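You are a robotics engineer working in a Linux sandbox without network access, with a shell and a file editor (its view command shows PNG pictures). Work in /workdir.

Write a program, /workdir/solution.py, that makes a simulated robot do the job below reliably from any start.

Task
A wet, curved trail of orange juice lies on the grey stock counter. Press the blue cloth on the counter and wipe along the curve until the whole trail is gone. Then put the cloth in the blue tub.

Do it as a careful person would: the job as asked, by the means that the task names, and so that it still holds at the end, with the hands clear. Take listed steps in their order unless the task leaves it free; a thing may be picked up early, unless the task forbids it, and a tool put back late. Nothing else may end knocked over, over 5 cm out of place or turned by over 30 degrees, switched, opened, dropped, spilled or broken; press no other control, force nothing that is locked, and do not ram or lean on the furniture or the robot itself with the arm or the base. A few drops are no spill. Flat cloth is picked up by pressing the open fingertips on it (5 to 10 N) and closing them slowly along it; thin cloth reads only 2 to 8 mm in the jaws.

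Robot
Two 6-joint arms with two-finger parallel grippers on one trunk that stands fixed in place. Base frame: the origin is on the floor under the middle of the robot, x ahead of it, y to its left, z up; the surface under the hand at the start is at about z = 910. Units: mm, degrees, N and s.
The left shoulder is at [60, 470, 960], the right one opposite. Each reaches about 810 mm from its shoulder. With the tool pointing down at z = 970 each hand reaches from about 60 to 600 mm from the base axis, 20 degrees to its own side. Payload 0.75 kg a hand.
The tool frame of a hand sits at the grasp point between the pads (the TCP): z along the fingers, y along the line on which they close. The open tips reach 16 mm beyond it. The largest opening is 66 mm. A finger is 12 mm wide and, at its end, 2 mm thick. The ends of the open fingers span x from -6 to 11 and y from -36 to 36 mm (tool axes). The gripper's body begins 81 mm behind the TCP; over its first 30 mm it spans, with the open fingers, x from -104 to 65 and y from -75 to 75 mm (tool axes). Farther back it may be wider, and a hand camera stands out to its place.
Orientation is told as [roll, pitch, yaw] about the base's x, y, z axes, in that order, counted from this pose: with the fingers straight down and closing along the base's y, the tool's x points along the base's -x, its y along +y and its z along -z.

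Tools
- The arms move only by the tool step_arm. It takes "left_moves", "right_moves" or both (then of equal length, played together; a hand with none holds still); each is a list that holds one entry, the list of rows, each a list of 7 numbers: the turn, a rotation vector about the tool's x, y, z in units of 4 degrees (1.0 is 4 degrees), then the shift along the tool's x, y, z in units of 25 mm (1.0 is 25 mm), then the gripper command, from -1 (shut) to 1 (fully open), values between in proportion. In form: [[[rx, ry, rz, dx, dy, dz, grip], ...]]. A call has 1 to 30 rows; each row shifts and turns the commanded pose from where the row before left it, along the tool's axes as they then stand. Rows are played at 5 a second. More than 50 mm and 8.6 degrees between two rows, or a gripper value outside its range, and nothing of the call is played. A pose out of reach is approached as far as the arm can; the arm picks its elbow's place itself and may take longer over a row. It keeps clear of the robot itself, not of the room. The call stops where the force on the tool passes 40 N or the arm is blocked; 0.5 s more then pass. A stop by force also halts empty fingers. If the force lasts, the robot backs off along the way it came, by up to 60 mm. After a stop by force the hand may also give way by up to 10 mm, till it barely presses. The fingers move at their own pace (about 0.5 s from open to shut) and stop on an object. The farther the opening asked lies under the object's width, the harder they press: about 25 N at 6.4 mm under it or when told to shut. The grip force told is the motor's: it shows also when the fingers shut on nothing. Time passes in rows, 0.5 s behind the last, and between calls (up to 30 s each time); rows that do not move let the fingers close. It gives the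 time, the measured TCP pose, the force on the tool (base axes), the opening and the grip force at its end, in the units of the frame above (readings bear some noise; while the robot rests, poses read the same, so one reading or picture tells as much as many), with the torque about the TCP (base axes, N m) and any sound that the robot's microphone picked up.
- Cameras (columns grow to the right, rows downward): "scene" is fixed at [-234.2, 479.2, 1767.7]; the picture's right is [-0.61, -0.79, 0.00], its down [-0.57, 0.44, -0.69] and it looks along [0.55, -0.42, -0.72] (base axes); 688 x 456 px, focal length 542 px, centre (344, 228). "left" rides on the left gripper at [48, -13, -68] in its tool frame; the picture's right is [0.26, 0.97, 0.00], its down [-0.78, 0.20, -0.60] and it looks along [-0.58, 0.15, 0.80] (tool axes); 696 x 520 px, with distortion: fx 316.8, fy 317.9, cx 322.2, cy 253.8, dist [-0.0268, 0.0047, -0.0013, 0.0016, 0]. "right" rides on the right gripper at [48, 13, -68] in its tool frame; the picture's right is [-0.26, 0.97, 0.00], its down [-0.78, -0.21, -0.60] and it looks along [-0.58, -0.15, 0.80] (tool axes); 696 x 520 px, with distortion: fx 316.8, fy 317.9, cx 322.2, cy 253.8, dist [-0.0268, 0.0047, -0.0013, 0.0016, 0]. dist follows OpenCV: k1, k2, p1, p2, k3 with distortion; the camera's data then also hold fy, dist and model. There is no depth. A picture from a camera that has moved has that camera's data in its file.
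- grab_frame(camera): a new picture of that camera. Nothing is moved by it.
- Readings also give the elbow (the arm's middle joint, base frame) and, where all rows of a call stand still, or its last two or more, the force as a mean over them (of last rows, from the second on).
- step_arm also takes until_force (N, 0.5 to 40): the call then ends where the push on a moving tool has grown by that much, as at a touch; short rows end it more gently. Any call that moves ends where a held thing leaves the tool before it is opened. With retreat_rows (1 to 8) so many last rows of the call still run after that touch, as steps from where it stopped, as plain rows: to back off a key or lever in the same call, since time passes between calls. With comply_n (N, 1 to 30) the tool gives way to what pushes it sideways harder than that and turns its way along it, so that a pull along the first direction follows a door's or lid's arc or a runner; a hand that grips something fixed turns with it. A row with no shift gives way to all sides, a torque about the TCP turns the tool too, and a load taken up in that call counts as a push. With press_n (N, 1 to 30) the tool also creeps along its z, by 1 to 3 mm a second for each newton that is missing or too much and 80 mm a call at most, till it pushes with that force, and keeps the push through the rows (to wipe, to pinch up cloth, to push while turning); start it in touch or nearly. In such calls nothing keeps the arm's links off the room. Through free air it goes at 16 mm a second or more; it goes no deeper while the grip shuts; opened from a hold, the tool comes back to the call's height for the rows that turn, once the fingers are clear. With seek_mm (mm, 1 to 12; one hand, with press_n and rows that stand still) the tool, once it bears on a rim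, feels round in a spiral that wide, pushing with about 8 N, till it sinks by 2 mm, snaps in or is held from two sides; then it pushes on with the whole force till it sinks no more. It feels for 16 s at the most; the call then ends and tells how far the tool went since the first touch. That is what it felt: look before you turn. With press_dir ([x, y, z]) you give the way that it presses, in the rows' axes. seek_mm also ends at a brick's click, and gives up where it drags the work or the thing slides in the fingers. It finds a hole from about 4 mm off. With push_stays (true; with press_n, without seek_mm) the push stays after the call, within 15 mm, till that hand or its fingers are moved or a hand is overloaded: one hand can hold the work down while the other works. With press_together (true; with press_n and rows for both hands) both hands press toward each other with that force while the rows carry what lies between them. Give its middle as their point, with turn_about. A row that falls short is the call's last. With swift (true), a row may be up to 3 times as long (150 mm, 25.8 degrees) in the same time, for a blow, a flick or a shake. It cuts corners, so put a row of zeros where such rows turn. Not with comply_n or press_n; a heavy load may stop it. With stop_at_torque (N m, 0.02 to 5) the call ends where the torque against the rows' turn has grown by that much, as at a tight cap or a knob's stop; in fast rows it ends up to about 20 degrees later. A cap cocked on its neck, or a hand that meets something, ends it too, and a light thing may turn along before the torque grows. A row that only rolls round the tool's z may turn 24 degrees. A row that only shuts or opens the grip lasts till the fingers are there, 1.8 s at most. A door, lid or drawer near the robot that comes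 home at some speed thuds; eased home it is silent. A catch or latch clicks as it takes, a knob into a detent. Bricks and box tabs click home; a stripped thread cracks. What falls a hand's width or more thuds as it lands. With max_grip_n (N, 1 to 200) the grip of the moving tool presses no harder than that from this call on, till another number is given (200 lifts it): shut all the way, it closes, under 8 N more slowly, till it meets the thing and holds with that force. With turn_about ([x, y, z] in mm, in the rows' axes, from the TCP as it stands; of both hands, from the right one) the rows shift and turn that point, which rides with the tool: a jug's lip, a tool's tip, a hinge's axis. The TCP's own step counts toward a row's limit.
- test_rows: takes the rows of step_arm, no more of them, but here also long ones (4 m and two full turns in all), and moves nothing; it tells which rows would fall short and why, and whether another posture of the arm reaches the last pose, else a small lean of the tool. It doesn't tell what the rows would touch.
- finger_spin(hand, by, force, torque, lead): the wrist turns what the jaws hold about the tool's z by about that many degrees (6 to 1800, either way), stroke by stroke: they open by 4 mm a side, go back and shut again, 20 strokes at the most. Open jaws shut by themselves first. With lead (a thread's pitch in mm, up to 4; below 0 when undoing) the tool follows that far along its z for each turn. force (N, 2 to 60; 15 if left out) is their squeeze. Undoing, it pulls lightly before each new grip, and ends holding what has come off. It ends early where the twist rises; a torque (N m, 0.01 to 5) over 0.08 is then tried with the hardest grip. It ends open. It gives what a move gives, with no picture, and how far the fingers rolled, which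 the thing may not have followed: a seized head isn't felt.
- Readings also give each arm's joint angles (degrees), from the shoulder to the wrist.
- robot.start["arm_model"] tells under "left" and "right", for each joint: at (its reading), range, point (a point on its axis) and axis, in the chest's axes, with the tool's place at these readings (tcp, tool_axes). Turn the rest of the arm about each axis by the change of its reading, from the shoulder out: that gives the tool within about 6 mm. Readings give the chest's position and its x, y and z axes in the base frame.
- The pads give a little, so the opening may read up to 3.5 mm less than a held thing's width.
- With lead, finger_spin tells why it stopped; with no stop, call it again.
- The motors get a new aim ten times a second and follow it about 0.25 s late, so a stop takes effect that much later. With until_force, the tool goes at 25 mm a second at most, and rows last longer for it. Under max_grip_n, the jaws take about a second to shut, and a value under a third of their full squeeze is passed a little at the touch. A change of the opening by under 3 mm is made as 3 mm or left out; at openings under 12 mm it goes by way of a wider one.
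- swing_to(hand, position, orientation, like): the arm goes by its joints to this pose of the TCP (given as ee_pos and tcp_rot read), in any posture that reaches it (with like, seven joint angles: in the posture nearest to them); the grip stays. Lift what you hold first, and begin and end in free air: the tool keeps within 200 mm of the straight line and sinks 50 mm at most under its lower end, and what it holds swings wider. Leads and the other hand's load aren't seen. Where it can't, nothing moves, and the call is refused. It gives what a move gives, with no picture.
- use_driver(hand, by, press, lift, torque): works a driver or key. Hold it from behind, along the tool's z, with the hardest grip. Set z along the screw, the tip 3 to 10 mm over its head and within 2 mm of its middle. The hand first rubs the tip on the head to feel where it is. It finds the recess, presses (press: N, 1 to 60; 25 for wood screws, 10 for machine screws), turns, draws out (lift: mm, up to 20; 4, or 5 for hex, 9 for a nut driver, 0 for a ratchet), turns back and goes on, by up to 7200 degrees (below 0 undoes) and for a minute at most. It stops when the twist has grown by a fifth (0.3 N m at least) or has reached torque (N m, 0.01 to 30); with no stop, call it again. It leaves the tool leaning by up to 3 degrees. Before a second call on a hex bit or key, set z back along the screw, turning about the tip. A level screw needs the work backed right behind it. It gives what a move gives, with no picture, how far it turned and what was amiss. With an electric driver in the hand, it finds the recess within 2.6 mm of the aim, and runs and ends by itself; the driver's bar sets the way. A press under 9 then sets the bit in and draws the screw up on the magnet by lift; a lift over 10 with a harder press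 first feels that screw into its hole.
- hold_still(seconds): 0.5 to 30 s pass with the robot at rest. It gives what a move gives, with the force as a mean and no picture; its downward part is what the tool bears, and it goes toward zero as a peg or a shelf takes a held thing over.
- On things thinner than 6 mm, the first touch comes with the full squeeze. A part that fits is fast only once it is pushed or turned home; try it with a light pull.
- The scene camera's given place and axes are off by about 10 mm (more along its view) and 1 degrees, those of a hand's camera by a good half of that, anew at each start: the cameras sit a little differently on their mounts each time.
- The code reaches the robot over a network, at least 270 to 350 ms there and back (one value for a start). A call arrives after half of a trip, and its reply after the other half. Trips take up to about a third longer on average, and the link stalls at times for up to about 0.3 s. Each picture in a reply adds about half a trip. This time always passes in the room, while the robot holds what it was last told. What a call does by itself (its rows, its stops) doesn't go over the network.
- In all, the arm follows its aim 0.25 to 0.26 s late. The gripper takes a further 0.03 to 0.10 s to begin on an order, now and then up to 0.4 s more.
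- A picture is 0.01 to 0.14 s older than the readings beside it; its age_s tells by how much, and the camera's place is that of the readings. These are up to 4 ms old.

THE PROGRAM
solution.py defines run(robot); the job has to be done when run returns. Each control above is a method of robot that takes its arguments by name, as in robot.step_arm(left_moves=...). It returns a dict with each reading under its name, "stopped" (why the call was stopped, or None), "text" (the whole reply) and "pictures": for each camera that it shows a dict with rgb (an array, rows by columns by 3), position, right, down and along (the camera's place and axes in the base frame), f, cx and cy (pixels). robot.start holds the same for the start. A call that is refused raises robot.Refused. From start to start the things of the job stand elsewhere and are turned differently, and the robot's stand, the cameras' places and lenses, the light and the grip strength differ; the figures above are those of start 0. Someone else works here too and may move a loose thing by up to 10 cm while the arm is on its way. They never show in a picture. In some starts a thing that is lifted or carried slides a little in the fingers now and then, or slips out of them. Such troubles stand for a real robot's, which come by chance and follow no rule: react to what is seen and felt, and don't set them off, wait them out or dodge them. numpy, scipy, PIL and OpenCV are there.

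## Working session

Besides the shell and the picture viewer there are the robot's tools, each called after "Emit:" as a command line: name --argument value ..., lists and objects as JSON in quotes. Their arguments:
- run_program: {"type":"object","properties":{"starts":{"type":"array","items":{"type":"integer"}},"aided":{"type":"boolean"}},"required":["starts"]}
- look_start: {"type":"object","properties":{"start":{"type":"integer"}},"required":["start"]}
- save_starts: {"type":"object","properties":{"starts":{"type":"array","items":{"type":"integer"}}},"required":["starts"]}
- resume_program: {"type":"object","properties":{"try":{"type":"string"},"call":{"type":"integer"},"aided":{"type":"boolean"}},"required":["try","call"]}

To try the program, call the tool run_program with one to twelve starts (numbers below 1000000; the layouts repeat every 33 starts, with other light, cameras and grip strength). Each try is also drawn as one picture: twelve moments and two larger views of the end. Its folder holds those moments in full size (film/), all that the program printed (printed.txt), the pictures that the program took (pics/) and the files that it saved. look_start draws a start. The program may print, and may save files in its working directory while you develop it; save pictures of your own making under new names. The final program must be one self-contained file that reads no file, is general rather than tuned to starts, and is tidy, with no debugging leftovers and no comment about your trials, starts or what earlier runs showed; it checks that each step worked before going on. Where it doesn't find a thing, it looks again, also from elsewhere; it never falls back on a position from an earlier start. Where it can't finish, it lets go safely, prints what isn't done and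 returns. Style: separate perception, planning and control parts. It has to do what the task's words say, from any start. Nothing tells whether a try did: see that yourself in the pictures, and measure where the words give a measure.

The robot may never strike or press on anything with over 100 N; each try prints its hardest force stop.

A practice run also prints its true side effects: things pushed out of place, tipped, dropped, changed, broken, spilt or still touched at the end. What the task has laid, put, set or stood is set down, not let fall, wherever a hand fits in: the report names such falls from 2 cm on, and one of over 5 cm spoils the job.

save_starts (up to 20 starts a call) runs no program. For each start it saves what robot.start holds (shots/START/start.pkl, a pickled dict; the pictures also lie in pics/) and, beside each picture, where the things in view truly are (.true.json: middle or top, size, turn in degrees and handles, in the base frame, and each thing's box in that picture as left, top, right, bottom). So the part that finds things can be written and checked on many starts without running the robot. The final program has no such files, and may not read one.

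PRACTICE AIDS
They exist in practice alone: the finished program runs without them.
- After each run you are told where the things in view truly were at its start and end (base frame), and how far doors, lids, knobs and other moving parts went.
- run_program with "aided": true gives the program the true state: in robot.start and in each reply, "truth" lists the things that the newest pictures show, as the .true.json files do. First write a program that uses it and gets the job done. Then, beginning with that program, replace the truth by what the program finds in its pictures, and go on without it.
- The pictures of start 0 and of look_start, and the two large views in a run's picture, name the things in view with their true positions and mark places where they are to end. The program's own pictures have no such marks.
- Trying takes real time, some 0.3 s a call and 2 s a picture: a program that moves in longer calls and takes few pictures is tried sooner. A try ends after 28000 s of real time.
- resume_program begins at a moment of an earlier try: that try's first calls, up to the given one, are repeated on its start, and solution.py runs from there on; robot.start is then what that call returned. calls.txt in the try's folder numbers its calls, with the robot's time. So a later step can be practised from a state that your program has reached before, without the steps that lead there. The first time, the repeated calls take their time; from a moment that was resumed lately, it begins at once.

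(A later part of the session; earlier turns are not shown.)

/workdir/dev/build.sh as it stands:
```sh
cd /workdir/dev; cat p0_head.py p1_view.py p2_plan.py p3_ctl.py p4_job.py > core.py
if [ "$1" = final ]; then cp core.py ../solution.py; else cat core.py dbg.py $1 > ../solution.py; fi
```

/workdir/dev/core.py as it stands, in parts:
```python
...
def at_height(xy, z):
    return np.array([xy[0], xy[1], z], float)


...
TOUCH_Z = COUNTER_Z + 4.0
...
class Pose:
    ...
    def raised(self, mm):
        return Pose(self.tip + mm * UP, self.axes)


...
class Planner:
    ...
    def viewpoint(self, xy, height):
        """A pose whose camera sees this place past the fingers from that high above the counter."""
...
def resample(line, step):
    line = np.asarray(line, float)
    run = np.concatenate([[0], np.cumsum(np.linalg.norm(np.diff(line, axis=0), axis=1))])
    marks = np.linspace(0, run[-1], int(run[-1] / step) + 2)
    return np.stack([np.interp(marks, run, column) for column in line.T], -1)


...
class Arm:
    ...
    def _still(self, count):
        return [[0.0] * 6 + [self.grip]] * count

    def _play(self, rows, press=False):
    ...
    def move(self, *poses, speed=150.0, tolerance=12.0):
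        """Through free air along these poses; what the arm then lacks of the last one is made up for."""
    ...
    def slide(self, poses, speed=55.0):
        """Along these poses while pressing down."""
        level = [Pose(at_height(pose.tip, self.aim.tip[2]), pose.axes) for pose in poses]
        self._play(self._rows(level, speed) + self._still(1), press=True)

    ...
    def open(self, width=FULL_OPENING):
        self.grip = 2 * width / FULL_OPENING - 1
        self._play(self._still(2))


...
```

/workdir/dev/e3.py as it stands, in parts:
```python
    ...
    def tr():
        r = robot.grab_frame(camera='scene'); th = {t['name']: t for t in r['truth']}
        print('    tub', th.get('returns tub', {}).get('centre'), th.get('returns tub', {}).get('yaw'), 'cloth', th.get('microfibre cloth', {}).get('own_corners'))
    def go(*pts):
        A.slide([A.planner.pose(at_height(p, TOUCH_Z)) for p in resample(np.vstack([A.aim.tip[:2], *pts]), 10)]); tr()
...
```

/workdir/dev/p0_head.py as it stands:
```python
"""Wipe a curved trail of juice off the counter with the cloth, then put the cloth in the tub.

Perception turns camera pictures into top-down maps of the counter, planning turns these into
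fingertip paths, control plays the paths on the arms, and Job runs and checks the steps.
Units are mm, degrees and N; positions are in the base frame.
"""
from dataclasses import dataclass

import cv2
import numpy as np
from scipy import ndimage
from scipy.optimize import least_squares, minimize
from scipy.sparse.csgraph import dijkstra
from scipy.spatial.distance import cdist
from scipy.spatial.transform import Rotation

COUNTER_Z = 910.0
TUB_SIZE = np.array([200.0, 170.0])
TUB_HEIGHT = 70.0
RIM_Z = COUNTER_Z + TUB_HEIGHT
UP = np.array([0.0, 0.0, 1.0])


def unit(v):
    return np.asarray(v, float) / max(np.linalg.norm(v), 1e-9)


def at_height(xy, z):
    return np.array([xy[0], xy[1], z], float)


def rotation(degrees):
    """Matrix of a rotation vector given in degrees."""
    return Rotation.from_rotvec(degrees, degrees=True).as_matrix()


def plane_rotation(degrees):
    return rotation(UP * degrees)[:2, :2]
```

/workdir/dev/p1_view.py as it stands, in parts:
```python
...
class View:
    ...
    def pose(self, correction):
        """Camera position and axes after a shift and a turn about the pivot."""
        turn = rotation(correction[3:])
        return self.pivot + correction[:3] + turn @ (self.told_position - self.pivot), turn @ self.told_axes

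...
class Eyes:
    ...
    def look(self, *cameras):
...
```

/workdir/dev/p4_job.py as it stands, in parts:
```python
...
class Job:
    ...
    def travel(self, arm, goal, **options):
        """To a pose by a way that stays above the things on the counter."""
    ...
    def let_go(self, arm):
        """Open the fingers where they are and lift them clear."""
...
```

```bash
cd /workdir/dev; cat p4_job.py; cat dbg.py; cat sv.py; cat sheet.py; cat cam.py; cat t3.py; cat e3.py; ls /workdir/runs /workdir/shots
```

```text
# ======================================================================================
# The job
# ======================================================================================

TRAVEL_Z = COUNTER_Z + 170.0
RELEASE_Z = COUNTER_Z + 32.0
RELEASE_OPENING = 30.0
MAX_STEPS = 24


class Job:
    """Runs the steps in order and checks each one by camera or by the grip."""

    def __init__(self, robot):
        self.robot = robot
        self.arms = {side: Arm(robot, side) for side in ("left", "right")}
        self.eyes = Eyes(robot, self.arms)
        self.trail = self.tub = self.cloth = None
        self.unwiped = None
        self.hang = 0.0
        self.clean = self.stowed = False

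    def run(self):
        for _ in range(MAX_STEPS):
            try:
                if self.trail is None or self.tub is None:
                    self.survey()
                elif self.unwiped is not None:
                    self.wipe()
                elif not self.stowed:
                    self.put_away()
                else:
                    break
            except Setback as setback:
                print(f"Setback: {setback}")
                self.back_off()

    # ---- moving about

    def nearest_arm(self, xy):
        return min(self.arms.values(), key=lambda arm: np.linalg.norm(arm.planner.shoulder[:2] - xy))

    def other(self, arm):
        return next(other for other in self.arms.values() if other is not arm)

    def travel(self, arm, goal, **options):
        """To a pose by a way that stays above the things on the counter."""
        way = []
        if goal is not None and np.linalg.norm(goal.tip[:2] - arm.aim.tip[:2]) > 40:
            for end in (arm.aim, goal):
                if end.tip[2] < RIM_Z + 40:
                    way.append(arm.planner.pose_near(at_height(end.tip, RIM_Z + 50)))
        arm.move(*way, goal, **options)

    def park(self, arm):
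        rest = arm.planner.shoulder + np.array([240.0, 0.0, 190.0])
        if np.linalg.norm(arm.pose.tip - rest) > 60:
            self.travel(arm, arm.planner.pose(rest), speed=200.0, tolerance=30.0)

    def let_go(self, arm):
        """Open the fingers where they are and lift them clear."""
        arm.open(RELEASE_OPENING)
        if arm.pose.tip[2] < RIM_Z + 50:
            arm.move(Pose(at_height(arm.aim.tip, arm.pose.tip[2] + 25), arm.aim.axes),
                     Pose(at_height(arm.aim.tip, RIM_Z + 20), arm.aim.axes),
                     arm.planner.pose_near(at_height(arm.aim.tip, RIM_Z + 70)), speed=100.0, tolerance=30.0)
        arm.open()

    def back_off(self):
        """Set down whatever is held and leave both hands open and clear of the counter."""
        for arm in self.arms.values():
            try:
                if arm.holds and arm.pose.tip[2] > RELEASE_Z + 20:
                    arm.move(arm.planner.pose_near(at_height(arm.pose.tip, RELEASE_Z), self.tub), speed=70.0)
            except Setback as setback:
                print(f"Setback: {setback}")
            try:
                if arm.grip < 1.0 or arm.pose.tip[2] < RIM_Z:
                    self.let_go(arm)
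            except Setback as setback:
                print(f"Setback: {setback}")

    # ---- looking

    def look_at(self, xy, height=300.0, arm=None):
        """Scene and hand views of a place; the scene view alone if no hand gets it into sight."""
        arm = arm or self.nearest_arm(xy)
        pose = arm.planner.viewpoint(xy, height)
        if pose is None:
            return self.eyes.look("scene")
        if not self.other(arm).holds:
            self.park(self.other(arm))
        self.travel(arm, pose, speed=200.0, tolerance=30.0)
        return self.eyes.look("scene", arm.side)

    def search(self, find, views):
        """Apply find to the views; failing that, to views taken all along the counter."""
        found = find(views)
        left, right = (self.arms[side].planner.shoulder[:2] for side in ("left", "right"))
        for share in (0.45, 0.65, 0.2, 0.9, 0.0):
            if found is not None:
                break
            views = self.look_at(left + share * (right - left) + [350.0, 0.0], 340.0)
            found = find(views)
        return found, views

    def survey(self):
        """Find the tub and the trail, and calibrate the cameras on the way."""
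        views = [self.eyes.view(camera, self.robot.start) for camera in ("scene", "left", "right")]
        self.eyes.calibrate(views)
        tub, _ = self.search(find_tub, views)
        trail, _ = self.search(find_trail, views)
        if tub is None or trail is None:
            raise Setback("the tub wasn't found" if tub is None else "no trail of juice was found")
        stower = self.nearest_arm(tub.centre)
        at_tub = self.look_at(tub.centre, 330.0)
        at_trail = self.look_at(MAP_XY[trail].mean(0), 280.0, stower)
        self.eyes.calibrate(views + at_tub[1:] + at_trail[1:])
        for view in (at_tub[0], at_trail[0]):
            view.correct(self.eyes.scene_correction)
        self.tub = find_tub(at_tub + at_trail)
        self.trail = self.unwiped = find_trail([at_tub[0], *at_trail, *views[1:]], witnesses=2)
        self.cloth = find_cloth(views + at_tub + at_trail)

    def update_tub(self, views):
        """Refit the tub; tells whether it has moved."""
        tub = find_tub(views, self.tub) or self.tub
        moved, self.tub = tub is not self.tub, tub
        return moved

    def locate_cloth(self, near):
        views = self.look_at(near, 330.0, self.nearest_arm(self.tub.centre))
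        self.cloth, views = self.search(find_cloth, views)
        if self.cloth is None:
            raise Setback("the cloth wasn't found")
        self.update_tub(views)

    # ---- the steps

    def take(self, arm, pose):
        """Pinch the cloth at this pose, unless a last look shows that something has moved."""
        self.park(self.other(arm))
        self.travel(arm, arm.planner.pose_near(at_height(pose.tip, RIM_Z + 30)))
        views = self.eyes.look("scene", arm.side)
        if self.update_tub(views) or self.cloth.has_moved(views):
            self.cloth = find_cloth(views)
            raise Setback("something has been moved")
        arm.move(pose.raised(15.0 if self.cloth.lies_flat else 30.0), speed=100.0)
        arm.press_down()
        arm.pinch()

    def plan_wipe(self, curve):
        """The arm, the pinch and the stroke that wipe the most of the curve; the tub's arm if it can do all."""
        stower = self.nearest_arm(self.tub.centre)
        plans = []
        for arm in (stower, self.other(stower)):
            pinch = arm.planner.pinch(self.cloth, curve[0], self.tub)
            if pinch is None:
                continue
            stroke = arm.planner.stroke(wiping_line(pinch.tip[:2], curve), self.tub)
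            covered = cdist(curve, [pose.tip[:2] for pose in stroke or [pinch]]).min(1) < 40
            if covered.all():
                return arm, pinch, stroke
            plans.append((covered.sum(), arm, pinch, stroke))
        if not plans:
            raise Setback("the cloth is out of reach")
        return max(plans, key=lambda plan: plan[0])[1:]

    def wipe(self):
        """Pinch the cloth at the edge that leads, and rub it along the curve, back, and along it again."""
        if self.cloth is None:
            self.locate_cloth(MAP_XY[self.unwiped].mean(0))
        curve = centre_line(self.unwiped, self.cloth.centre)
        arm, pinch, stroke = self.plan_wipe(curve)
        self.take(arm, pinch)
        self.cloth = None
        arm.slide(stroke)
        on_curve = stroke[int(np.argmin([np.linalg.norm(pose.tip[:2] - curve[0]) for pose in stroke])):]
        arm.slide(on_curve[::-1])
        arm.slide(on_curve)
        self.let_go(arm)
        missed = self.unwiped & (depth_inside(~outline_mask(np.array([pose.tip[:2] for pose in stroke]))) > 60)
        self.unwiped = missed if area(missed) > 100 else None

    def put_away(self):
        """Lift the cloth by its middle, see that the trail is gone, and lower the cloth into the tub."""
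        arm = self.nearest_arm(self.tub.centre)
        self.locate_cloth(MAP_XY[self.trail].mean(0) if self.cloth is None else self.cloth.centre)
        pinch = arm.planner.pinch(self.cloth, self.cloth.centre, self.tub)
        if pinch is None:
            raise Setback("the cloth is out of reach")
        height = RIM_Z + min(hanging_length(self.cloth, pinch.tip[:2]), 300.0) + 15
        self.take(arm, pinch)
        self.cloth = None
        arm.move(*[arm.planner.pose_near(at_height(pinch.tip, z)) for z in np.linspace(TOUCH_Z + 30, height, 5)],
                 speed=110.0)
        yaw = (self.tub.yaw - 90 + 90) % 180 - 90
        for _ in range(3):
            arm.move(arm.planner.pose(at_height(self.tub.centre, height)), speed=110.0)
            views = self.eyes.look("scene", arm.side)
            if not self.update_tub(views):
                break
        residue, visible = find_residue(views[:1], self.trail, self.tub)
        print("residue", None if residue is None else area(residue), visible)
        arm.move(*[arm.planner.pose(at_height(self.tub.centre, z), self.tub, RELEASE_OPENING)
                   for z in np.linspace(height, RELEASE_Z, 8)], speed=60.0, tolerance=40.0)
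        self.let_go(arm)
        views = self.look_at(self.tub.centre, 330.0)
        self.update_tub(views)
        print("in tub", cloth_outside(views[-1], self.tub))
        views = self.look_at(MAP_XY[self.trail].mean(0), 280.0, arm)
        residue, visible = find_residue(views, self.trail, self.tub)
        print("residue", None if residue is None else area(residue), visible)
        self.stowed = True


def run(robot):
    Job(robot).run()


# ---------------- development logging
np.set_printoptions(precision=0, suppress=True, linewidth=250)
import pickle as _pk
_op = Arm._play
def _play(self, rows, press=False):
    try: _op(self, rows, press)
    finally:
        r, k = self.reading, self.side
        tilt = np.degrees(np.arccos(min(1, -self.pose.axes[2, 2])))
        print(f"  t={r['t']:.0f} {k[0]} n={len(rows)} {'P' if press else ' '} tip={self.pose.tip} aim={self.aim.tip} tilt={tilt:.0f} F={np.array(r[k+'_contact_force'])} w={r[k+'_gripper_width']}")
Arm._play = _play
_ol = Eyes.look
_n = [0]
def _look(self, *c):
    vs = _ol(self, *c)
    for v in vs:
        _n[0] += 1
        _pk.dump(dict(camera=v.camera, picture=dict(v.picture), pivot=v.pivot, limbs=v.limbs, correction=v.correction), open(f'view{_n[0]:02d}.pkl', 'wb'))
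    print('  look', _n[0], [(v.camera, np.round(v.correction, 0)) for v in vs])
    return vs
Eyes.look = _look
def _wrap(name):
    f = getattr(Job, name)
    def g(self, *a, **k):
        try: return f(self, *a, **k)
        finally: print(f'# {name}: tub', self.tub and (self.tub.centre, round(self.tub.yaw)), 'cloth', self.cloth and (self.cloth.centre, area(self.cloth.mask)), 'trail', None if self.trail is None else area(self.trail))
    setattr(Job, name, g)
for _m in ('survey', 'update_tub', 'locate_cloth'): _wrap(_m)
from core import *
import pickle,sys
def lv(d,n):
    k=pickle.load(open(f'{d}/view{n:02d}.pkl','rb')); return View(k['camera'],k['picture'],k['pivot'],k['limbs'],k['correction'])
def show(v):
    o=v.top.copy()*.5; o[v.counter]=(150,150,150); o[v.cloth]=(0,0,255); o[v.tub]=(0,255,255); o[v.juice]=(255,128,0); o[~v.seen]=0
    im=cv2.resize(v.picture['rgb'],(440,330))
    return np.hstack([im,o[:,150:680]]).astype('u1')
if __name__=='__main__':
    d=sys.argv[1]; ims=[show(lv(d,int(n))) for n in sys.argv[2:]]
    if len(ims)%2: ims.append(ims[0]*0)
    cv2.imwrite('/workdir/pics/m0.png',np.vstack([np.hstack(ims[i:i+2]) for i in range(0,len(ims),2)])[...,::-1])
import sys,glob
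from PIL import Image, ImageDraw
import os
fs=[]
for a in sys.argv[3:]: fs+=sorted(glob.glob(a))
cols=int(sys.argv[1]); w=int(sys.argv[2]); h=int(w*.72)
W=Image.new('RGB',(w*cols,h*((len(fs)+cols-1)//cols)))
for i,f in enumerate(fs):
    im=Image.open(f).convert('RGB'); k=min(w/im.width,h/im.height); im=im.resize((int(im.width*k),int(im.height*k)),Image.LANCZOS)
    ImageDraw.Draw(im).text((3,3),'/'.join(f.split('/')[-3::2]),fill=(255,255,0)); W.paste(im,((i%cols)*w,(i//cols)*h))
W.save('/workdir/pics/m0.png')
import numpy as np, cv2, pickle, json
def project(pic, P):
    d = np.asarray(P, float) - np.asarray(pic['position'], float)
    z = d @ np.asarray(pic['along']); zz=np.maximum(z,1e-3)
    x = d @ np.asarray(pic['right']) / zz; y = d @ np.asarray(pic['down']) / zz
    ok = (z>1)&(x*x+y*y<3)
    if pic.get('dist') is not None:
        k1,k2,p1,p2,k3 = pic['dist']; r2=x*x+y*y; g=1+k1*r2+k2*r2**2+k3*r2**3
        x,y = x*g+2*p1*x*y+p2*(r2+2*x*x), y*g+p1*(r2+2*y*y)+2*p2*x*y
    u=pic['cx']+pic['f']*x; v=pic['cy']+pic.get('fy',pic['f'])*y
    return np.where(ok,u,-1e4), np.where(ok,v,-1e4)
X0,X1,Y0,Y1,S=150,850,-650,800,2.
def ortho(pic,z=910.):
    xs=np.arange(X0,X1,S); ys=np.arange(Y0,Y1,S)
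    P=np.stack([*np.meshgrid(xs,ys,indexing='ij'),np.full((len(xs),len(ys)),z)],-1)
    u,v=project(pic,P)
    return cv2.remap(pic['rgb'],u.astype('f4'),v.astype('f4'),cv2.INTER_LINEAR)
def load(n):
    s=pickle.load(open(f'/workdir/shots/{n}/start.pkl','rb')); th={}
    for c in ['scene','left','right']:
        for t in json.load(open(f'/workdir/shots/{n}/pics/000_{c}.true.json'))['things']: th[t['name']]=t
    return s,th
def px(p): return (int(round((p[1]-Y0)/S)),int(round((p[0]-X0)/S)))
def tubc(t):
    a=np.radians(t['yaw']); R=np.array([[np.cos(a),-np.sin(a)],[np.sin(a),np.cos(a)]])
    return np.array([[1,1],[1,-1],[-1,-1],[-1,1]])*np.array(t['size'][:2])/2@R.T+t['centre'][:2]
from core import *
import cam,time
np.set_printoptions(precision=0, suppress=True, linewidth=200)
class Rb: pass
ims=[]
for n in range(20):
    s,th=cam.load(n); rb=Rb(); rb.start=s; J=Job(rb); t0=time.time()
    V=[J.eyes.view(c,s) for c in ['scene','left','right']]; J.eyes.calibrate(V)
    J.tub=find_tub(V); tr=find_trail(V); J.cloth=find_cloth(V)
    curve=centre_line(tr,J.cloth.centre); arm,pinch,stroke=J.plan_wipe(curve)
    tl=lambda p:round(np.degrees(np.arccos(min(1,-p.axes[2,2]))))
    print(n,area(tr),area(J.cloth.mask),J.cloth.centre-th['microfibre cloth']['centre'][:2],arm.side,pinch.tip,tl(pinch),len(stroke),stroke[-1].tip,[tl(p) for p in stroke[::4]],'gap',round(J.tub.clearance(MAP_XY[tr]).min()),[None if p is None else (p.tip,tl(p)) for p in (J.arms['left'].planner.viewpoint(J.tub.centre,330),J.arms['left'].planner.viewpoint(curve.mean(0),280))],round(time.time()-t0,1))
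    o=V[0].top.copy(); o[~V[0].counter]*=.6; o[J.cloth.mask]+=(0,40,40); o[tr]=(255,128,0); o=np.clip(o,0,255).astype('u1')
    c=lambda P:np.round(to_cell(P)[:,::-1]).astype('i4')
    cv2.polylines(o,[c(J.tub.corners())],True,(255,0,0)); cv2.polylines(o,[c(np.array([p.tip[:2] for p in stroke]))],False,(0,255,0))
    ims.append(o[30:290,110:620])
cv2.imwrite('../pics/m0.png',np.vstack([np.hstack(ims[i:i+4]) for i in range(0,20,4)])[...,::-1])

MODEL = {'left': {'at': [59.57, 14.67, 0.01, 49.44, 0.08, 116.63, 59.5], 'range': [[-175.0, 175.0], [-104.0, 70.0], [0.0, 0.0], [2.0, 178.0], [-175.0, 175.0], [-105.0, 126.0], [-175.0, 175.0]], 'point': [[60.0, 470.0, -48.1], [60.0, 470.0, 0.0], [60.0, 470.0, 0.0], [127.7, 354.8, 275.2], [218.8, 199.7, 362.5], [264.4, 122.2, 406.2], [263.6, 123.2, 301.4]], 'axis': [[0.0, 0.0, -1.0], [0.8622, 0.5065, 0.0], [0.0, 0.0, 0.0], [0.8622, 0.5065, 0.0], [-0.4557, 0.7756, -0.4368], [0.8625, 0.506, -0.0012], [0.0076, -0.0104, 0.9999]], 'slides': [False, False, False, False, False, False, False], 'tcp': [262.9, 124.2, 206.5], 'tool_axes': [[-1.0, 0.0009, 0.0068], [0.001, 0.9999, 0.0104], [-0.0068, 0.0104, -0.9999]]}, 'right': {'at': [59.6, 13.97, 0.0, 50.61, 0.1, 116.23, 59.51], 'range': [[-175.0, 175.0], [-104.0, 70.0], [0.0, 0.0], [2.0, 178.0], [-175.0, 175.0], [-105.0, 126.0], [-175.0, 175.0]], 'point': [[60.0, -470.0, -48.0], [60.0, -470.0, 0.0], [60.0, -470.0, 0.0], [125.9, -357.7, 276.7], [217.3, -201.9, 362.6], [263.0, -124.0, 405.5], [262.1, -125.2, 300.7]], 'axis': [[0.0, 0.0, 1.0], [-0.8625, 0.5061, 0.0], [0.0, 0.0, 0.0], [-0.8625, 0.5061, 0.0], [0.4571, 0.779, 0.4291], [-0.8629, 0.5054, 0.0015], [-0.0085, -0.0115, -0.9999]], 'slides': [False, False, False, False, False, False, False], 'tcp': [261.4, -126.3, 205.8], 'tool_axes': [[-1.0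, -0.0014, 0.0077], [-0.0015, 0.9999, -0.0115], [-0.0077, -0.0115, -0.9999]]}}

def run(robot):
    robot.start['pictures'] = {c: robot.grab_frame(camera=c)['pictures'][c] for c in ('left', 'right')}
    if 'arm_model' not in robot.start: robot.start['arm_model'] = MODEL
    J = Job(robot); A = J.arms['left']; A.grip = -1.0
    A.aim = Pose(np.array([352., -24, 899]), A.planner.axes(np.array([352., -24]), 16))
    def tr():
        r = robot.grab_frame(camera='scene'); th = {t['name']: t for t in r['truth']}
        print('    tub', th.get('returns tub', {}).get('centre'), th.get('returns tub', {}).get('yaw'), 'cloth', th.get('microfibre cloth', {}).get('own_corners'))
    def go(*pts):
        A.slide([A.planner.pose(at_height(p, TOUCH_Z)) for p in resample(np.vstack([A.aim.tip[:2], *pts]), 10)]); tr()
    go((348, 75), (385, 110), (392, 145))
    go((380, 170))
    go((355, 182))
    go((325, 195))
    go((305, 215))
    A.move(A.aim.raised(60)); A.move(A.planner.pose(np.array([330., 60, 1200]))); tr()
    robot.grab_frame(camera='left')
/workdir/runs:
002_start0
003_start3
004_start3
004_start5
005_start5
006_start5

/workdir/shots:
0
1
10
11
12
13
14
15
16
17
18
19
2
3
4
5
6
7
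8
9
```

```bash
cd /workdir; ls runs/006_start5 runs/006_start5/pics runs/004_start5 runs/004_start5/pics; cat runs/004_start5/printed.txt; cat runs/006_start5/printed.txt; nproc; python3 dev/sheet.py 3 620 'runs/006_start5/pics/*.png'
```

```text
runs/004_start5:
calls.txt
film
film.png
pics
printed.txt
solution.py
view01.pkl
view02.pkl
view03.pkl
view04.pkl
view05.pkl
view06.pkl
view07.pkl
view08.pkl
view09.pkl
view10.pkl
view11.pkl
view12.pkl
view13.pkl
view14.pkl
view15.pkl
view16.pkl
view17.pkl
view18.pkl
view19.pkl
view20.pkl
view21.pkl
view22.pkl
view23.pkl
view24.pkl
view25.pkl
view26.pkl
view27.pkl
view28.pkl
view29.pkl
view30.pkl

runs/004_start5/pics:
000_left.json
000_left.png
000_right.json
000_right.png
000_scene.json
000_scene.png
004_scene.json
004_scene.png
005_left.json
005_left.png
007_scene.json
007_scene.png
008_left.json
008_left.png
011_scene.json
011_scene.png
012_left.json
012_left.png
032_scene.json
032_scene.png
033_left.json
033_left.png
038_scene.json
038_scene.png
039_left.json
039_left.png
050_scene.json
050_scene.png
051_left.json
051_left.png
053_scene.json
053_scene.png
054_left.json
054_left.png
056_scene.json
056_scene.png
057_left.json
057_left.png
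067_scene.json
067_scene.png
068_left.json
068_left.png
070_scene.json
070_scene.png
071_left.json
071_left.png
073_scene.json
073_scene.png
074_left.json
074_left.png
076_scene.json
076_scene.png
077_left.json
077_left.png
086_scene.json
086_scene.png
087_left.json
087_left.png
094_scene.json
094_scene.png
095_left.json
095_left.png
097_scene.json
097_scene.png
098_left.json
098_left.png

runs/006_start5:
calls.txt
film
film.png
pics
printed.txt
solution.py

runs/006_start5/pics:
020_left.json
020_left.png
021_right.json
021_right.png
024_scene.json
024_scene.png
026_scene.json
026_scene.png
028_scene.json
028_scene.png
030_scene.json
030_scene.png
032_scene.json
032_scene.png
035_scene.json
035_scene.png
036_left.json
036_left.png
solution.py:68: RuntimeWarning: overflow encountered in multiply
  return cv2.distanceTransform(mask.astype(np.uint8), cv2.DIST_L2, 5) * CELL
  t=3 r n=10   tip=[ 301. -471. 1147.] aim=[ 300. -470. 1150.] tilt=1 F=[11.  1. 12.] w=66.0
  t=6 l n=7   tip=[ 359.  306. 1151.] aim=[ 356.  308. 1156.] tilt=1 F=[ 16. -10.  15.] w=66.0
  look 2 [('scene', array([ -1.,   1., -21.,   1.,   2.,  -1.])), ('left', array([-5., -3.,  7., -1.,  0.,  0.]))]
  t=9 l n=6   tip=[ 317.  154. 1109.] aim=[ 318.  148. 1109.] tilt=6 F=[-11.  14. -11.] w=66.0
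  look 4 [('scene', array([ -1.,   1., -21.,   1.,   2.,  -1.])), ('left', array([-5., -2.,  8., -1.,  1.,  0.]))]
# survey: tub (array([410., 321.]), 103) cloth (array([ 403., -117.]), np.float64(81064.0)) trail 5112.0
  t=15 l n=15   tip=[ 352.  -22. 1012.] aim=[ 352.  -24. 1010.] tilt=24 F=[-13.  22.  -9.] w=66.0
  look 6 [('scene', array([  0.,  -3., -27.,   1.,   2.,  -1.])), ('left', array([-4.,  7.,  7., -1.,  1.,  0.]))]
# update_tub: tub (array([410., 321.]), 103) cloth (array([ 403., -117.]), np.float64(81064.0)) trail 5112.0
  t=18 l n=6   tip=[352. -23. 931.] aim=[352. -24. 929.] tilt=16 F=[-10.  19.  -3.] w=66.0
  t=21 l n=8 P tip=[354. -26. 913.] aim=[352. -24. 901.] tilt=17 F=[ 3. -4.  8.] w=66.0
  t=30 l n=12 P tip=[356. -30. 911.] aim=[352. -24. 899.] tilt=18 F=[  9. -14.  16.] w=6.5
  t=41 l n=45 P tip=[320. 205. 915.] aim=[304. 234. 903.] tilt=35 F=[ 11. -19.  28.] w=4.2
  t=50 l n=35 P tip=[366.  73. 911.] aim=[351.  75. 899.] tilt=2 F=[-6. 18. 12.] w=4.2
  t=59 l n=35 P tip=[317. 211. 915.] aim=[304. 234. 903.] tilt=33 F=[  8. -14.  19.] w=4.2
  t=60 l n=2   tip=[317. 212. 915.] aim=[304. 234. 903.] tilt=33 F=[ 4. -8. 14.] w=29.1
  t=63 l n=12   tip=[ 309.  225. 1046.] aim=[ 304.  234. 1050.] tilt=0 F=[-12.  10.  -9.] w=30.2
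  t=65 l n=2   tip=[ 309.  225. 1046.] aim=[ 304.  234. 1050.] tilt=0 F=[ 0.  0. -0.] w=66.0
  t=68 l n=10   tip=[ 295.  151. 1157.] aim=[ 289.  158. 1160.] tilt=9 F=[-10.  15. -16.] w=66.0
  look 8 [('scene', array([  0.,  -3., -27.,   1.,   2.,  -1.])), ('left', array([-3.,  0.,  5., -1.,  1., -0.]))]
# update_tub: tub (array([403., 366.]), 97) cloth (array([348., 115.]), np.float64(71892.0)) trail 5112.0
# locate_cloth: tub (array([403., 366.]), 97) cloth (array([348., 115.]), np.float64(71892.0)) trail 5112.0
  t=73 l n=13   tip=[ 351.  100. 1012.] aim=[ 344.  112. 1010.] tilt=1 F=[ 3. -4.  8.] w=66.0
  t=74 l n=2   tip=[346. 107. 992.] aim=[ 344.  112. 1010.] tilt=1 F=[ 16. -20.   6.] w=66.0
  t=75 l n=3   tip=[ 344.  113. 1002.] aim=[ 344.  112. 1010.] tilt=2 F=[ -2.   3. -10.] w=66.0
  look 10 [('scene', array([  0.,  -3., -27.,   1.,   2.,  -1.])), ('left', array([-3.,  2.,  8., -1.,  0.,  0.]))]
# update_tub: tub (array([403., 366.]), 97) cloth (array([348., 115.]), np.float64(71892.0)) trail 5112.0
  t=79 l n=6   tip=[344. 114. 939.] aim=[344. 112. 929.] tilt=0 F=[ 6. -8.  5.] w=66.0
  t=81 l n=8 P tip=[346. 113. 919.] aim=[344. 112. 907.] tilt=1 F=[ 3. -5.  7.] w=66.0
  t=83 l n=8 P tip=[346. 112. 911.] aim=[344. 112. 899.] tilt=2 F=[ 5. -6. 13.] w=65.8
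  t=92 l n=12 P tip=[348. 112. 911.] aim=[344. 112. 899.] tilt=2 F=[ 4. -3. 12.] w=7.0
  t=96 l n=16   tip=[ 346.  113. 1168.] aim=[ 344.  112. 1183.] tilt=26 F=[ 3. -4. -3.] w=6.2
  t=98 l n=3   tip=[ 343.  114. 1187.] aim=[ 344.  112. 1183.] tilt=27 F=[ -4.   8. -14.] w=6.2
  t=101 l n=13   tip=[ 399.  370. 1192.] aim=[ 403.  366. 1183.] tilt=10 F=[-15.   4. -19.] w=6.2
  look 12 [('scene', array([  0.,  -3., -27.,   1.,   2.,  -1.])), ('left', array([-5., -2.,  3., -1., -0., -0.]))]
# update_tub: tub (array([665., 338.]), 42) cloth None trail 5112.0
  t=106 l n=13   tip=[ 660.  342. 1191.] aim=[ 665.  338. 1183.] tilt=59 F=[-14.   3.  -7.] w=6.2
  look 14 [('scene', array([  0.,  -3., -27.,   1.,   2.,  -1.])), ('left', array([0., 0., 0., 0., 0., 0.]))]
# update_tub: tub (array([420., 353.]), 8) cloth None trail 5112.0
  t=110 l n=13   tip=[ 424.  356. 1185.] aim=[ 420.  353. 1183.] tilt=13 F=[ 6. -0. -3.] w=6.2
  look 16 [('scene', array([  0.,  -3., -27.,   1.,   2.,  -1.])), ('left', array([-5., -2.,  3., -1., -0., -0.]))]
# update_tub: tub (array([702., 307.]), 124) cloth None trail 5112.0
residue None 1.0
Setback: left arm: a pose is out of reach
  t=116 l n=19   tip=[422. 357. 959.] aim=[424. 356. 942.] tilt=1 F=[ 2. -2.  8.] w=6.2
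  t=118 l n=3   tip=[424. 356. 946.] aim=[424. 356. 942.] tilt=1 F=[ 3.  0. 10.] w=6.2
  t=124 l n=2   tip=[424. 356. 946.] aim=[424. 356. 942.] tilt=1 F=[-2. -0. -0.] w=30.2
  t=127 l n=8   tip=[ 423.  356. 1034.] aim=[ 424.  356. 1050.] tilt=2 F=[ -1.  -1. -10.] w=30.4
  t=129 l n=2   tip=[ 423.  356. 1034.] aim=[ 424.  356. 1050.] tilt=2 F=[1. 1. 0.] w=66.0
  t=131 l n=8   tip=[ 286.  161. 1162.] aim=[ 289.  158. 1160.] tilt=9 F=[ -9.  14. -17.] w=66.0
  look 18 [('scene', array([  0.,  -3., -27.,   1.,   2.,  -1.])), ('left', array([-2.,  0.,  5., -1.,  1., -0.]))]
# update_tub: tub (array([403., 367.]), 98) cloth (array([407., 357.]), np.float64(16456.0)) trail 5112.0
# locate_cloth: tub (array([403., 367.]), 98) cloth (array([407., 357.]), np.float64(16456.0)) trail 5112.0
  t=136 l n=11   tip=[ 408.  360. 1014.] aim=[ 408.  360. 1010.] tilt=1 F=[ 2. -2.  7.] w=66.0
  look 20 [('scene', array([  0.,  -3., -27.,   1.,   2.,  -1.])), ('left', array([-2., -3.,  4., -1., -0.,  0.]))]
# update_tub: tub (array([402., 365.]), 97) cloth (array([407., 357.]), np.float64(16456.0)) trail 5112.0
Setback: something has been moved
  t=139 l n=5   tip=[ 381.  339. 1156.] aim=[ 385.  333. 1156.] tilt=1 F=[-16.   7. -17.] w=66.0
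  look 22 [('scene', array([  0.,  -3., -27.,   1.,   2.,  -1.])), ('left', array([-2., -3.,  4., -1., -0., -0.]))]
# update_tub: tub (array([402., 365.]), 97) cloth (array([424., 351.]), np.float64(20448.0)) trail 5112.0
# locate_cloth: tub (array([402., 365.]), 97) cloth (array([424., 351.]), np.float64(20448.0)) trail 5112.0
  t=142 l n=7   tip=[ 422.  350. 1011.] aim=[ 424.  352. 1010.] tilt=1 F=[ 3. -1.  8.] w=66.0
  look 24 [('scene', array([  0.,  -3., -27.,   1.,   2.,  -1.])), ('left', array([-2., -2.,  5., -1., -0.,  0.]))]
# update_tub: tub (array([402., 365.]), 97) cloth (array([424., 351.]), np.float64(20448.0)) trail 5112.0
  t=146 l n=5   tip=[421. 353. 936.] aim=[424. 352. 944.] tilt=9 F=[14. -5.  2.] w=66.0
  t=148 l n=8 P tip=[423. 352. 924.] aim=[424. 352. 912.] tilt=11 F=[ 4. -1.  9.] w=66.0
  t=150 l n=8 P tip=[425. 352. 922.] aim=[424. 352. 910.] tilt=11 F=[ 3. -2. 14.] w=66.0
  t=154 l n=12 P tip=[426. 353. 921.] aim=[424. 352. 909.] tilt=12 F=[ 5.  0. 12.] w=15.6
  t=159 l n=20   tip=[ 427.  355. 1250.] aim=[ 424.  352. 1255.] tilt=33 F=[10. -4. 10.] w=14.8
  t=160 l n=3   tip=[ 405.  368. 1248.] aim=[ 402.  365. 1255.] tilt=28 F=[  0.  -2. -10.] w=14.8
  look 26 [('scene', array([  0.,  -3., -27.,   1.,   2.,  -1.])), ('left', array([-6., -2.,  1., -1., -0., -0.]))]
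# update_tub: tub (array([402., 365.]), 97) cloth None trail 5112.0
residue None 1.0
  t=168 l n=29   tip=[401. 367. 950.] aim=[402. 365. 942.] tilt=1 F=[ 2. -1.  8.] w=14.8
  t=170 l n=2   tip=[401. 367. 950.] aim=[402. 365. 942.] tilt=1 F=[ 0. -0. -0.] w=29.9
  t=173 l n=8   tip=[ 402.  367. 1041.] aim=[ 402.  365. 1050.] tilt=2 F=[ -1.  -2. -10.] w=29.9
  t=175 l n=2   tip=[ 402.  367. 1041.] aim=[ 402.  365. 1050.] tilt=2 F=[ 3. -0.  2.] w=65.8
  t=177 l n=5   tip=[ 350.  353. 1151.] aim=[ 349.  350. 1156.] tilt=2 F=[ -1.   1. -11.] w=65.8
  look 28 [('scene', array([  0.,  -3., -27.,   1.,   2.,  -1.])), ('left', array([-2., -4.,  4., -1., -0.,  0.]))]
# update_tub: tub (array([402., 365.]), 97) cloth None trail 5112.0
in tub (np.float64(19644.0), np.float64(0.0))
  t=180 l n=7   tip=[ 313.  155. 1112.] aim=[ 319.  148. 1109.] tilt=6 F=[-10.  14. -12.] w=65.8
  look 30 [('scene', array([  0.,  -3., -27.,   1.,   2.,  -1.])), ('left', array([-2., -1.,  6., -1.,  1.,  0.]))]
residue None 1.0
  t=36 l n=20 P tip=[392. 130. 911.] aim=[392. 145. 899.] tilt=2 F=[ 11. -18.  14.] w=6.0
    tub [410.0, 321.0, 945.0] -77.0 cloth [[300.0, 175.0, 915.0], [230.0, -40.0, 913.0], [495.0, -143.0, 913.0], [543.0, 136.0, 915.0]]
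  t=39 l n=4 P tip=[383. 157. 912.] aim=[380. 170. 900.] tilt=2 F=[ 14. -17.  14.] w=6.2
    tub [410.0, 321.0, 945.0] -77.0 cloth [[289.0, 196.0, 914.0], [233.0, -25.0, 913.0], [505.0, -110.0, 913.0], [535.0, 172.0, 915.0]]
  t=41 l n=4 P tip=[364. 173. 911.] aim=[355. 182. 899.] tilt=2 F=[ 16. -14.  13.] w=6.2
    tub [408.0, 325.0, 945.0] -78.0 cloth [[274.0, 218.0, 914.0], [235.0, -25.0, 913.0], [514.0, -80.0, 913.0], [516.0, 203.0, 915.0]]
  t=43 l n=5 P tip=[334. 187. 912.] aim=[325. 195. 900.] tilt=2 F=[ 14. -12.  14.] w=6.2
    tub [401.0, 336.0, 945.0] -83.0 cloth [[250.0, 240.0, 914.0], [236.0, -30.0, 913.0], [520.0, -44.0, 913.0], [482.0, 236.0, 915.0]]
  t=45 l n=4 P tip=[314. 205. 912.] aim=[305. 215. 900.] tilt=2 F=[ 15. -14.  14.] w=6.2
    tub [399.0, 343.0, 945.0] -86.0 cloth [[227.0, 254.0, 914.0], [228.0, -17.0, 913.0], [512.0, -19.0, 913.0], [460.0, 245.0, 927.0]]
  t=47 l n=3   tip=[305. 213. 953.] aim=[305. 215. 960.] tilt=1 F=[ -1.   1. -10.] w=6.2
  t=50 l n=11   tip=[ 330.   59. 1205.] aim=[ 330.   60. 1200.] tilt=38 F=[-10.  16. -16.] w=6.2
    tub [399.0, 343.0, 945.0] -86.0 cloth [[300.0, 119.0, 1132.0], [283.0, -6.0, 995.0], [385.0, 31.0, 939.0], [306.0, 12.0, 1060.0]]
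2
```

View /workdir/pics/m0.png

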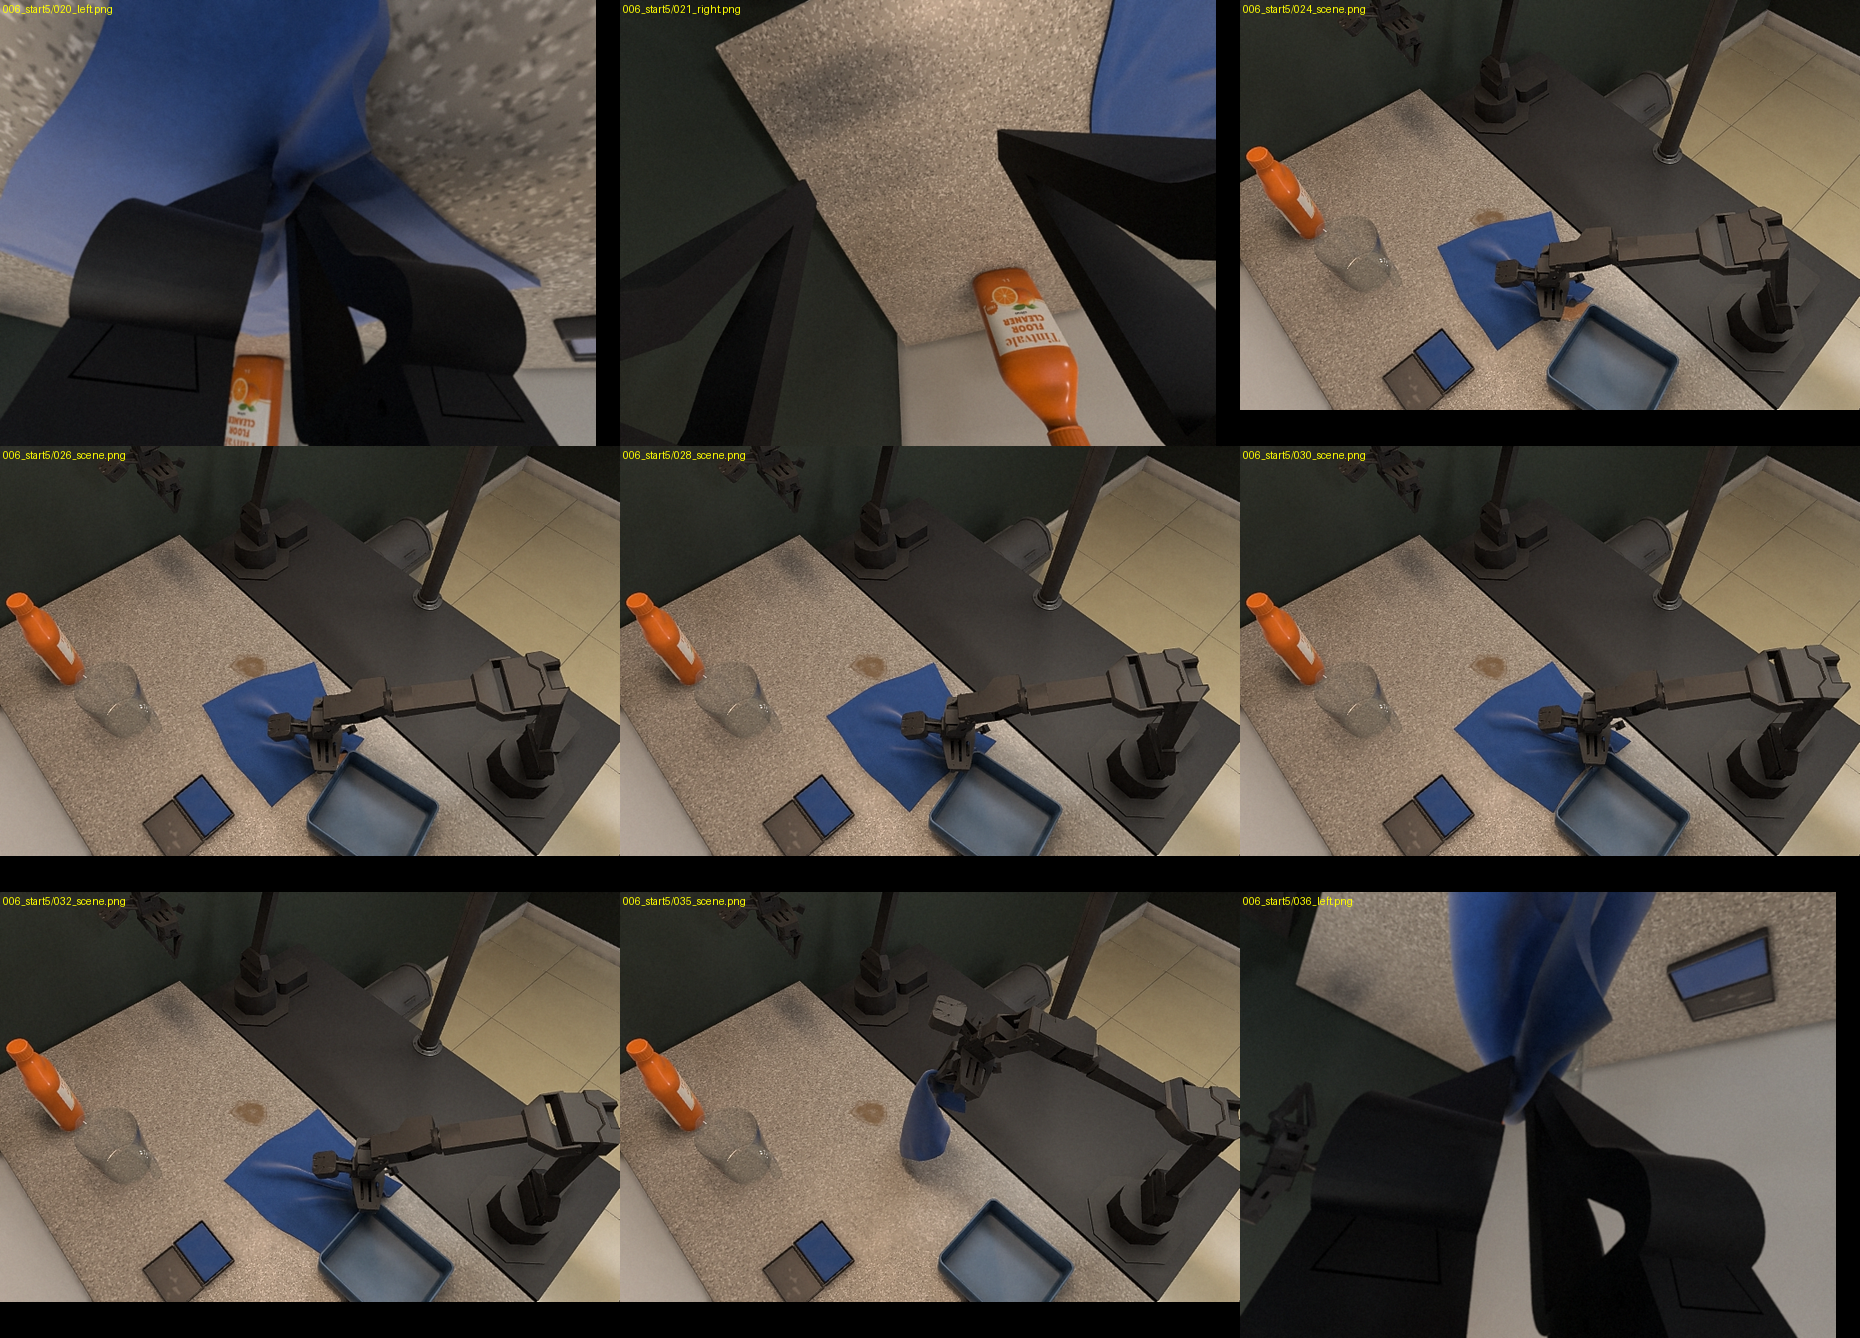

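```bash
cd /workdir; python3 - <<'E'
import cv2,numpy as np
fs=['runs/004_start5/pics/000_scene.png','runs/006_start5/pics/035_scene.png','runs/004_start5/pics/097_scene.png']
ims=[cv2.resize(cv2.imread(f)[220:440,280:500],None,fx=2.8,fy=2.8,interpolation=cv2.INTER_CUBIC) for f in fs]
def oo(f):
    a=np.log(cv2.GaussianBlur(cv2.imread(f).astype('f4'),(0,0),1.5)+4); o=a[...,2]-a[...,0]; o=o[220:440,280:500]; o-=np.median(o)
    return cv2.resize(cv2.applyColorMap(np.clip(128+o*600,0,255).astype('u1'),cv2.COLORMAP_JET),None,fx=2.8,fy=2.8)
cv2.imwrite('pics/m0.png',np.vstack([np.hstack(ims),np.hstack([oo(f) for f in fs])]))
E
cat runs/006_start5/calls.txt | cut -c1-200 | tail -20
```

```text
10 15.8 s grab_frame
11 18.3 s step_arm
12 20.7 s step_arm
13 30.5 s step_arm
14 30.8 s grab_frame
15 31.4 s grab_frame
16 36.4 s step_arm
17 36.8 s grab_frame
18 38.6 s step_arm
19 38.9 s grab_frame
20 40.7 s step_arm
21 41.0 s grab_frame
22 43.0 s step_arm
23 43.4 s grab_frame
24 45.2 s step_arm
25 45.6 s grab_frame
26 47.1 s step_arm
27 50.2 s step_arm
28 50.5 s grab_frame
29 51.0 s grab_frame
```

View /workdir/pics/m0.png

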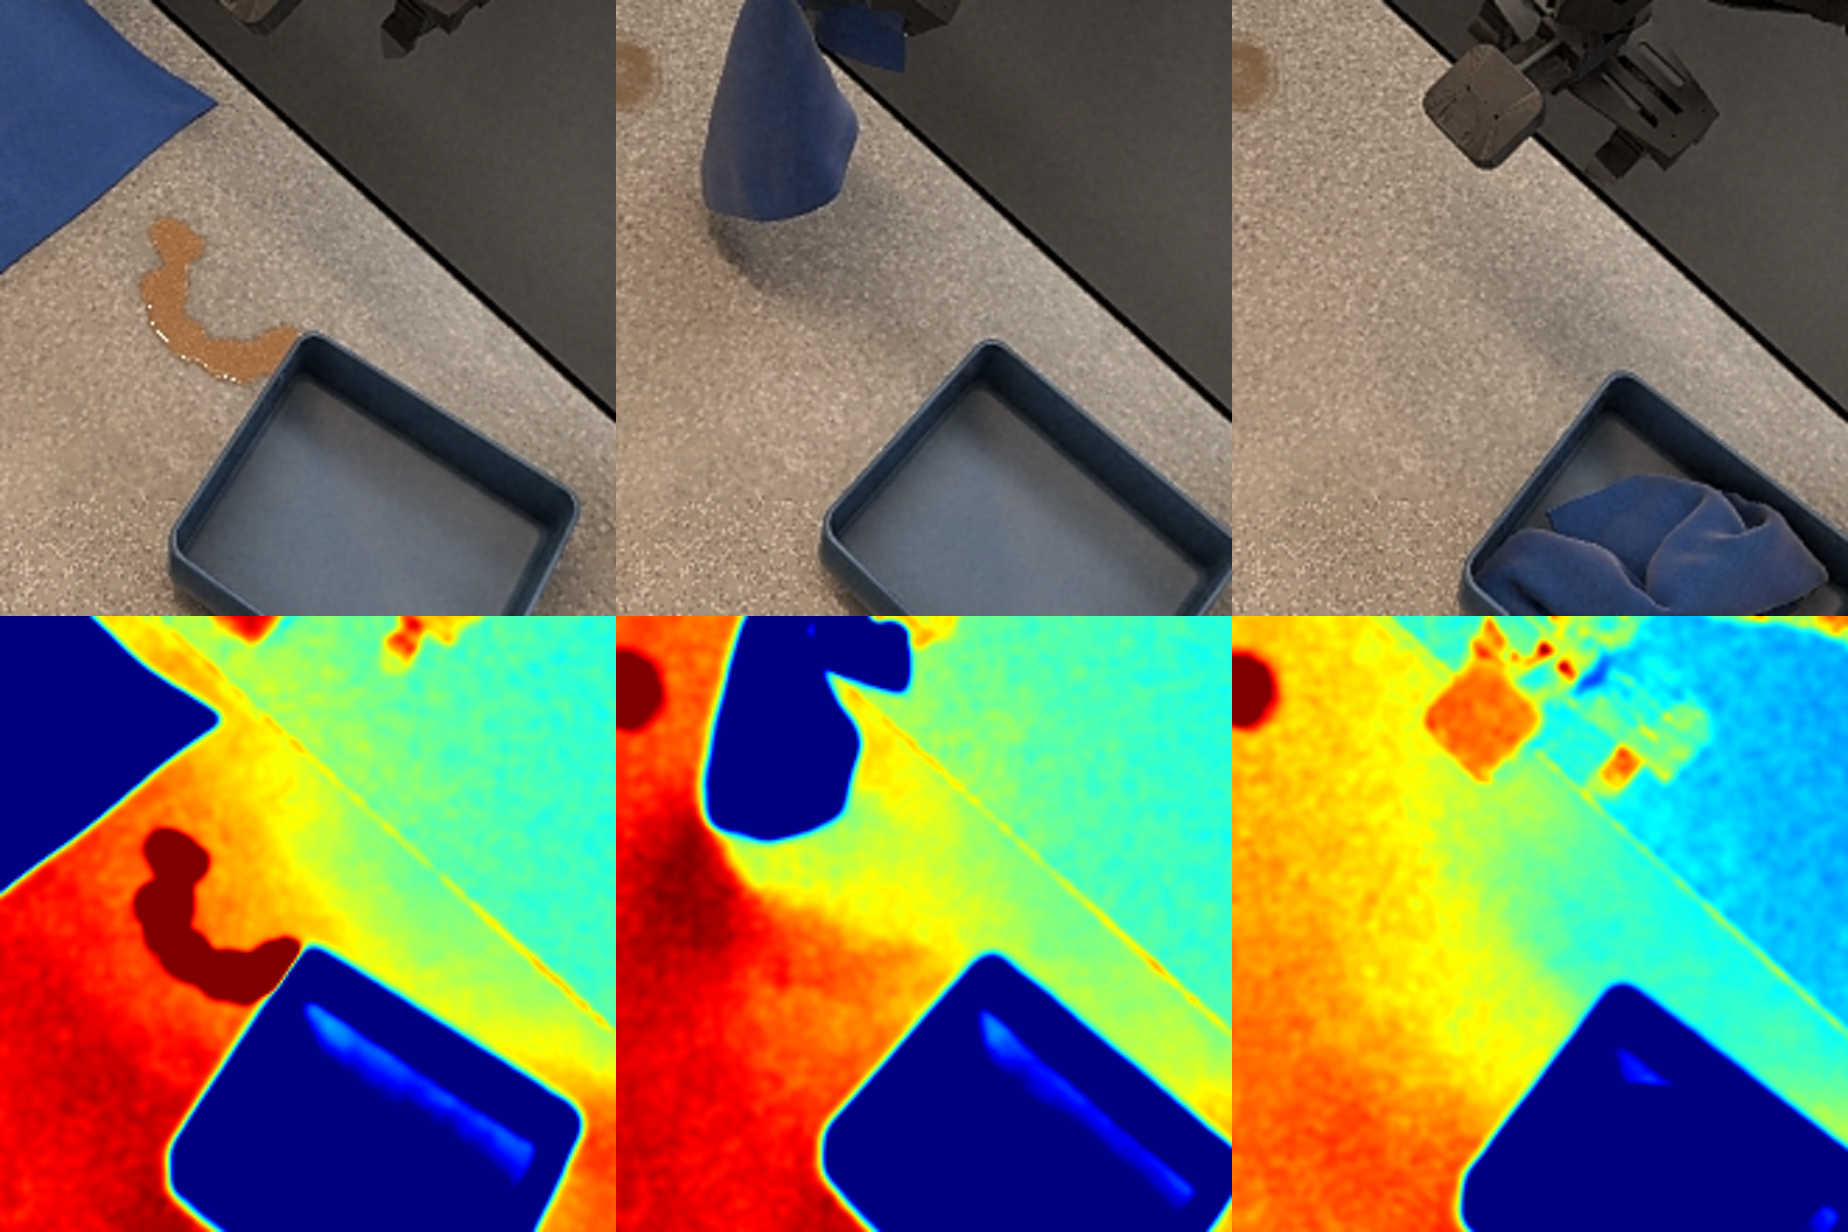

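```bash
cd /workdir/dev; python3 - <<'E'
s=open('e3.py').read()
head=s[:s.index("    def tr():")]
body='''    def go(speed, *pts):
        A.slide([A.planner.pose(at_height(p, TOUCH_Z)) for p in resample(np.vstack([A.aim.tip[:2], *pts]), speed * 0.19)], speed=speed)
        robot.grab_frame(camera='scene')
    B = J.arms['right']
    B.grip = -1.0; B._play(B._still(6)); print('empty', B.reading['right_gripper_width']); B.open()
    go(110, (348, 75), (350, -30))
    go(110, (348, 75), (385, 110), (392, 130), (385, 110), (348, 75), (350, -30))
    A.move(A.aim.raised(60)); A.move(A.planner.pose(np.array([330., 20, 1200]))); robot.grab_frame(camera='scene')
    A.move(A.planner.pose(np.array([330., 20, 1100])), A.planner.pose(np.array([350., -10, 1000])), A.planner.pose(np.array([350., -20, 950])))
    J.let_go(A)
    J.travel(A, A.planner.viewpoint(np.array([370., 150]), 280.), speed=200., tolerance=30.)
    J.eyes.look('scene', 'left')
'''
open('e4.py','w').write(head+body)
E
sh build.sh e4.py
```

```text
(no output)
```

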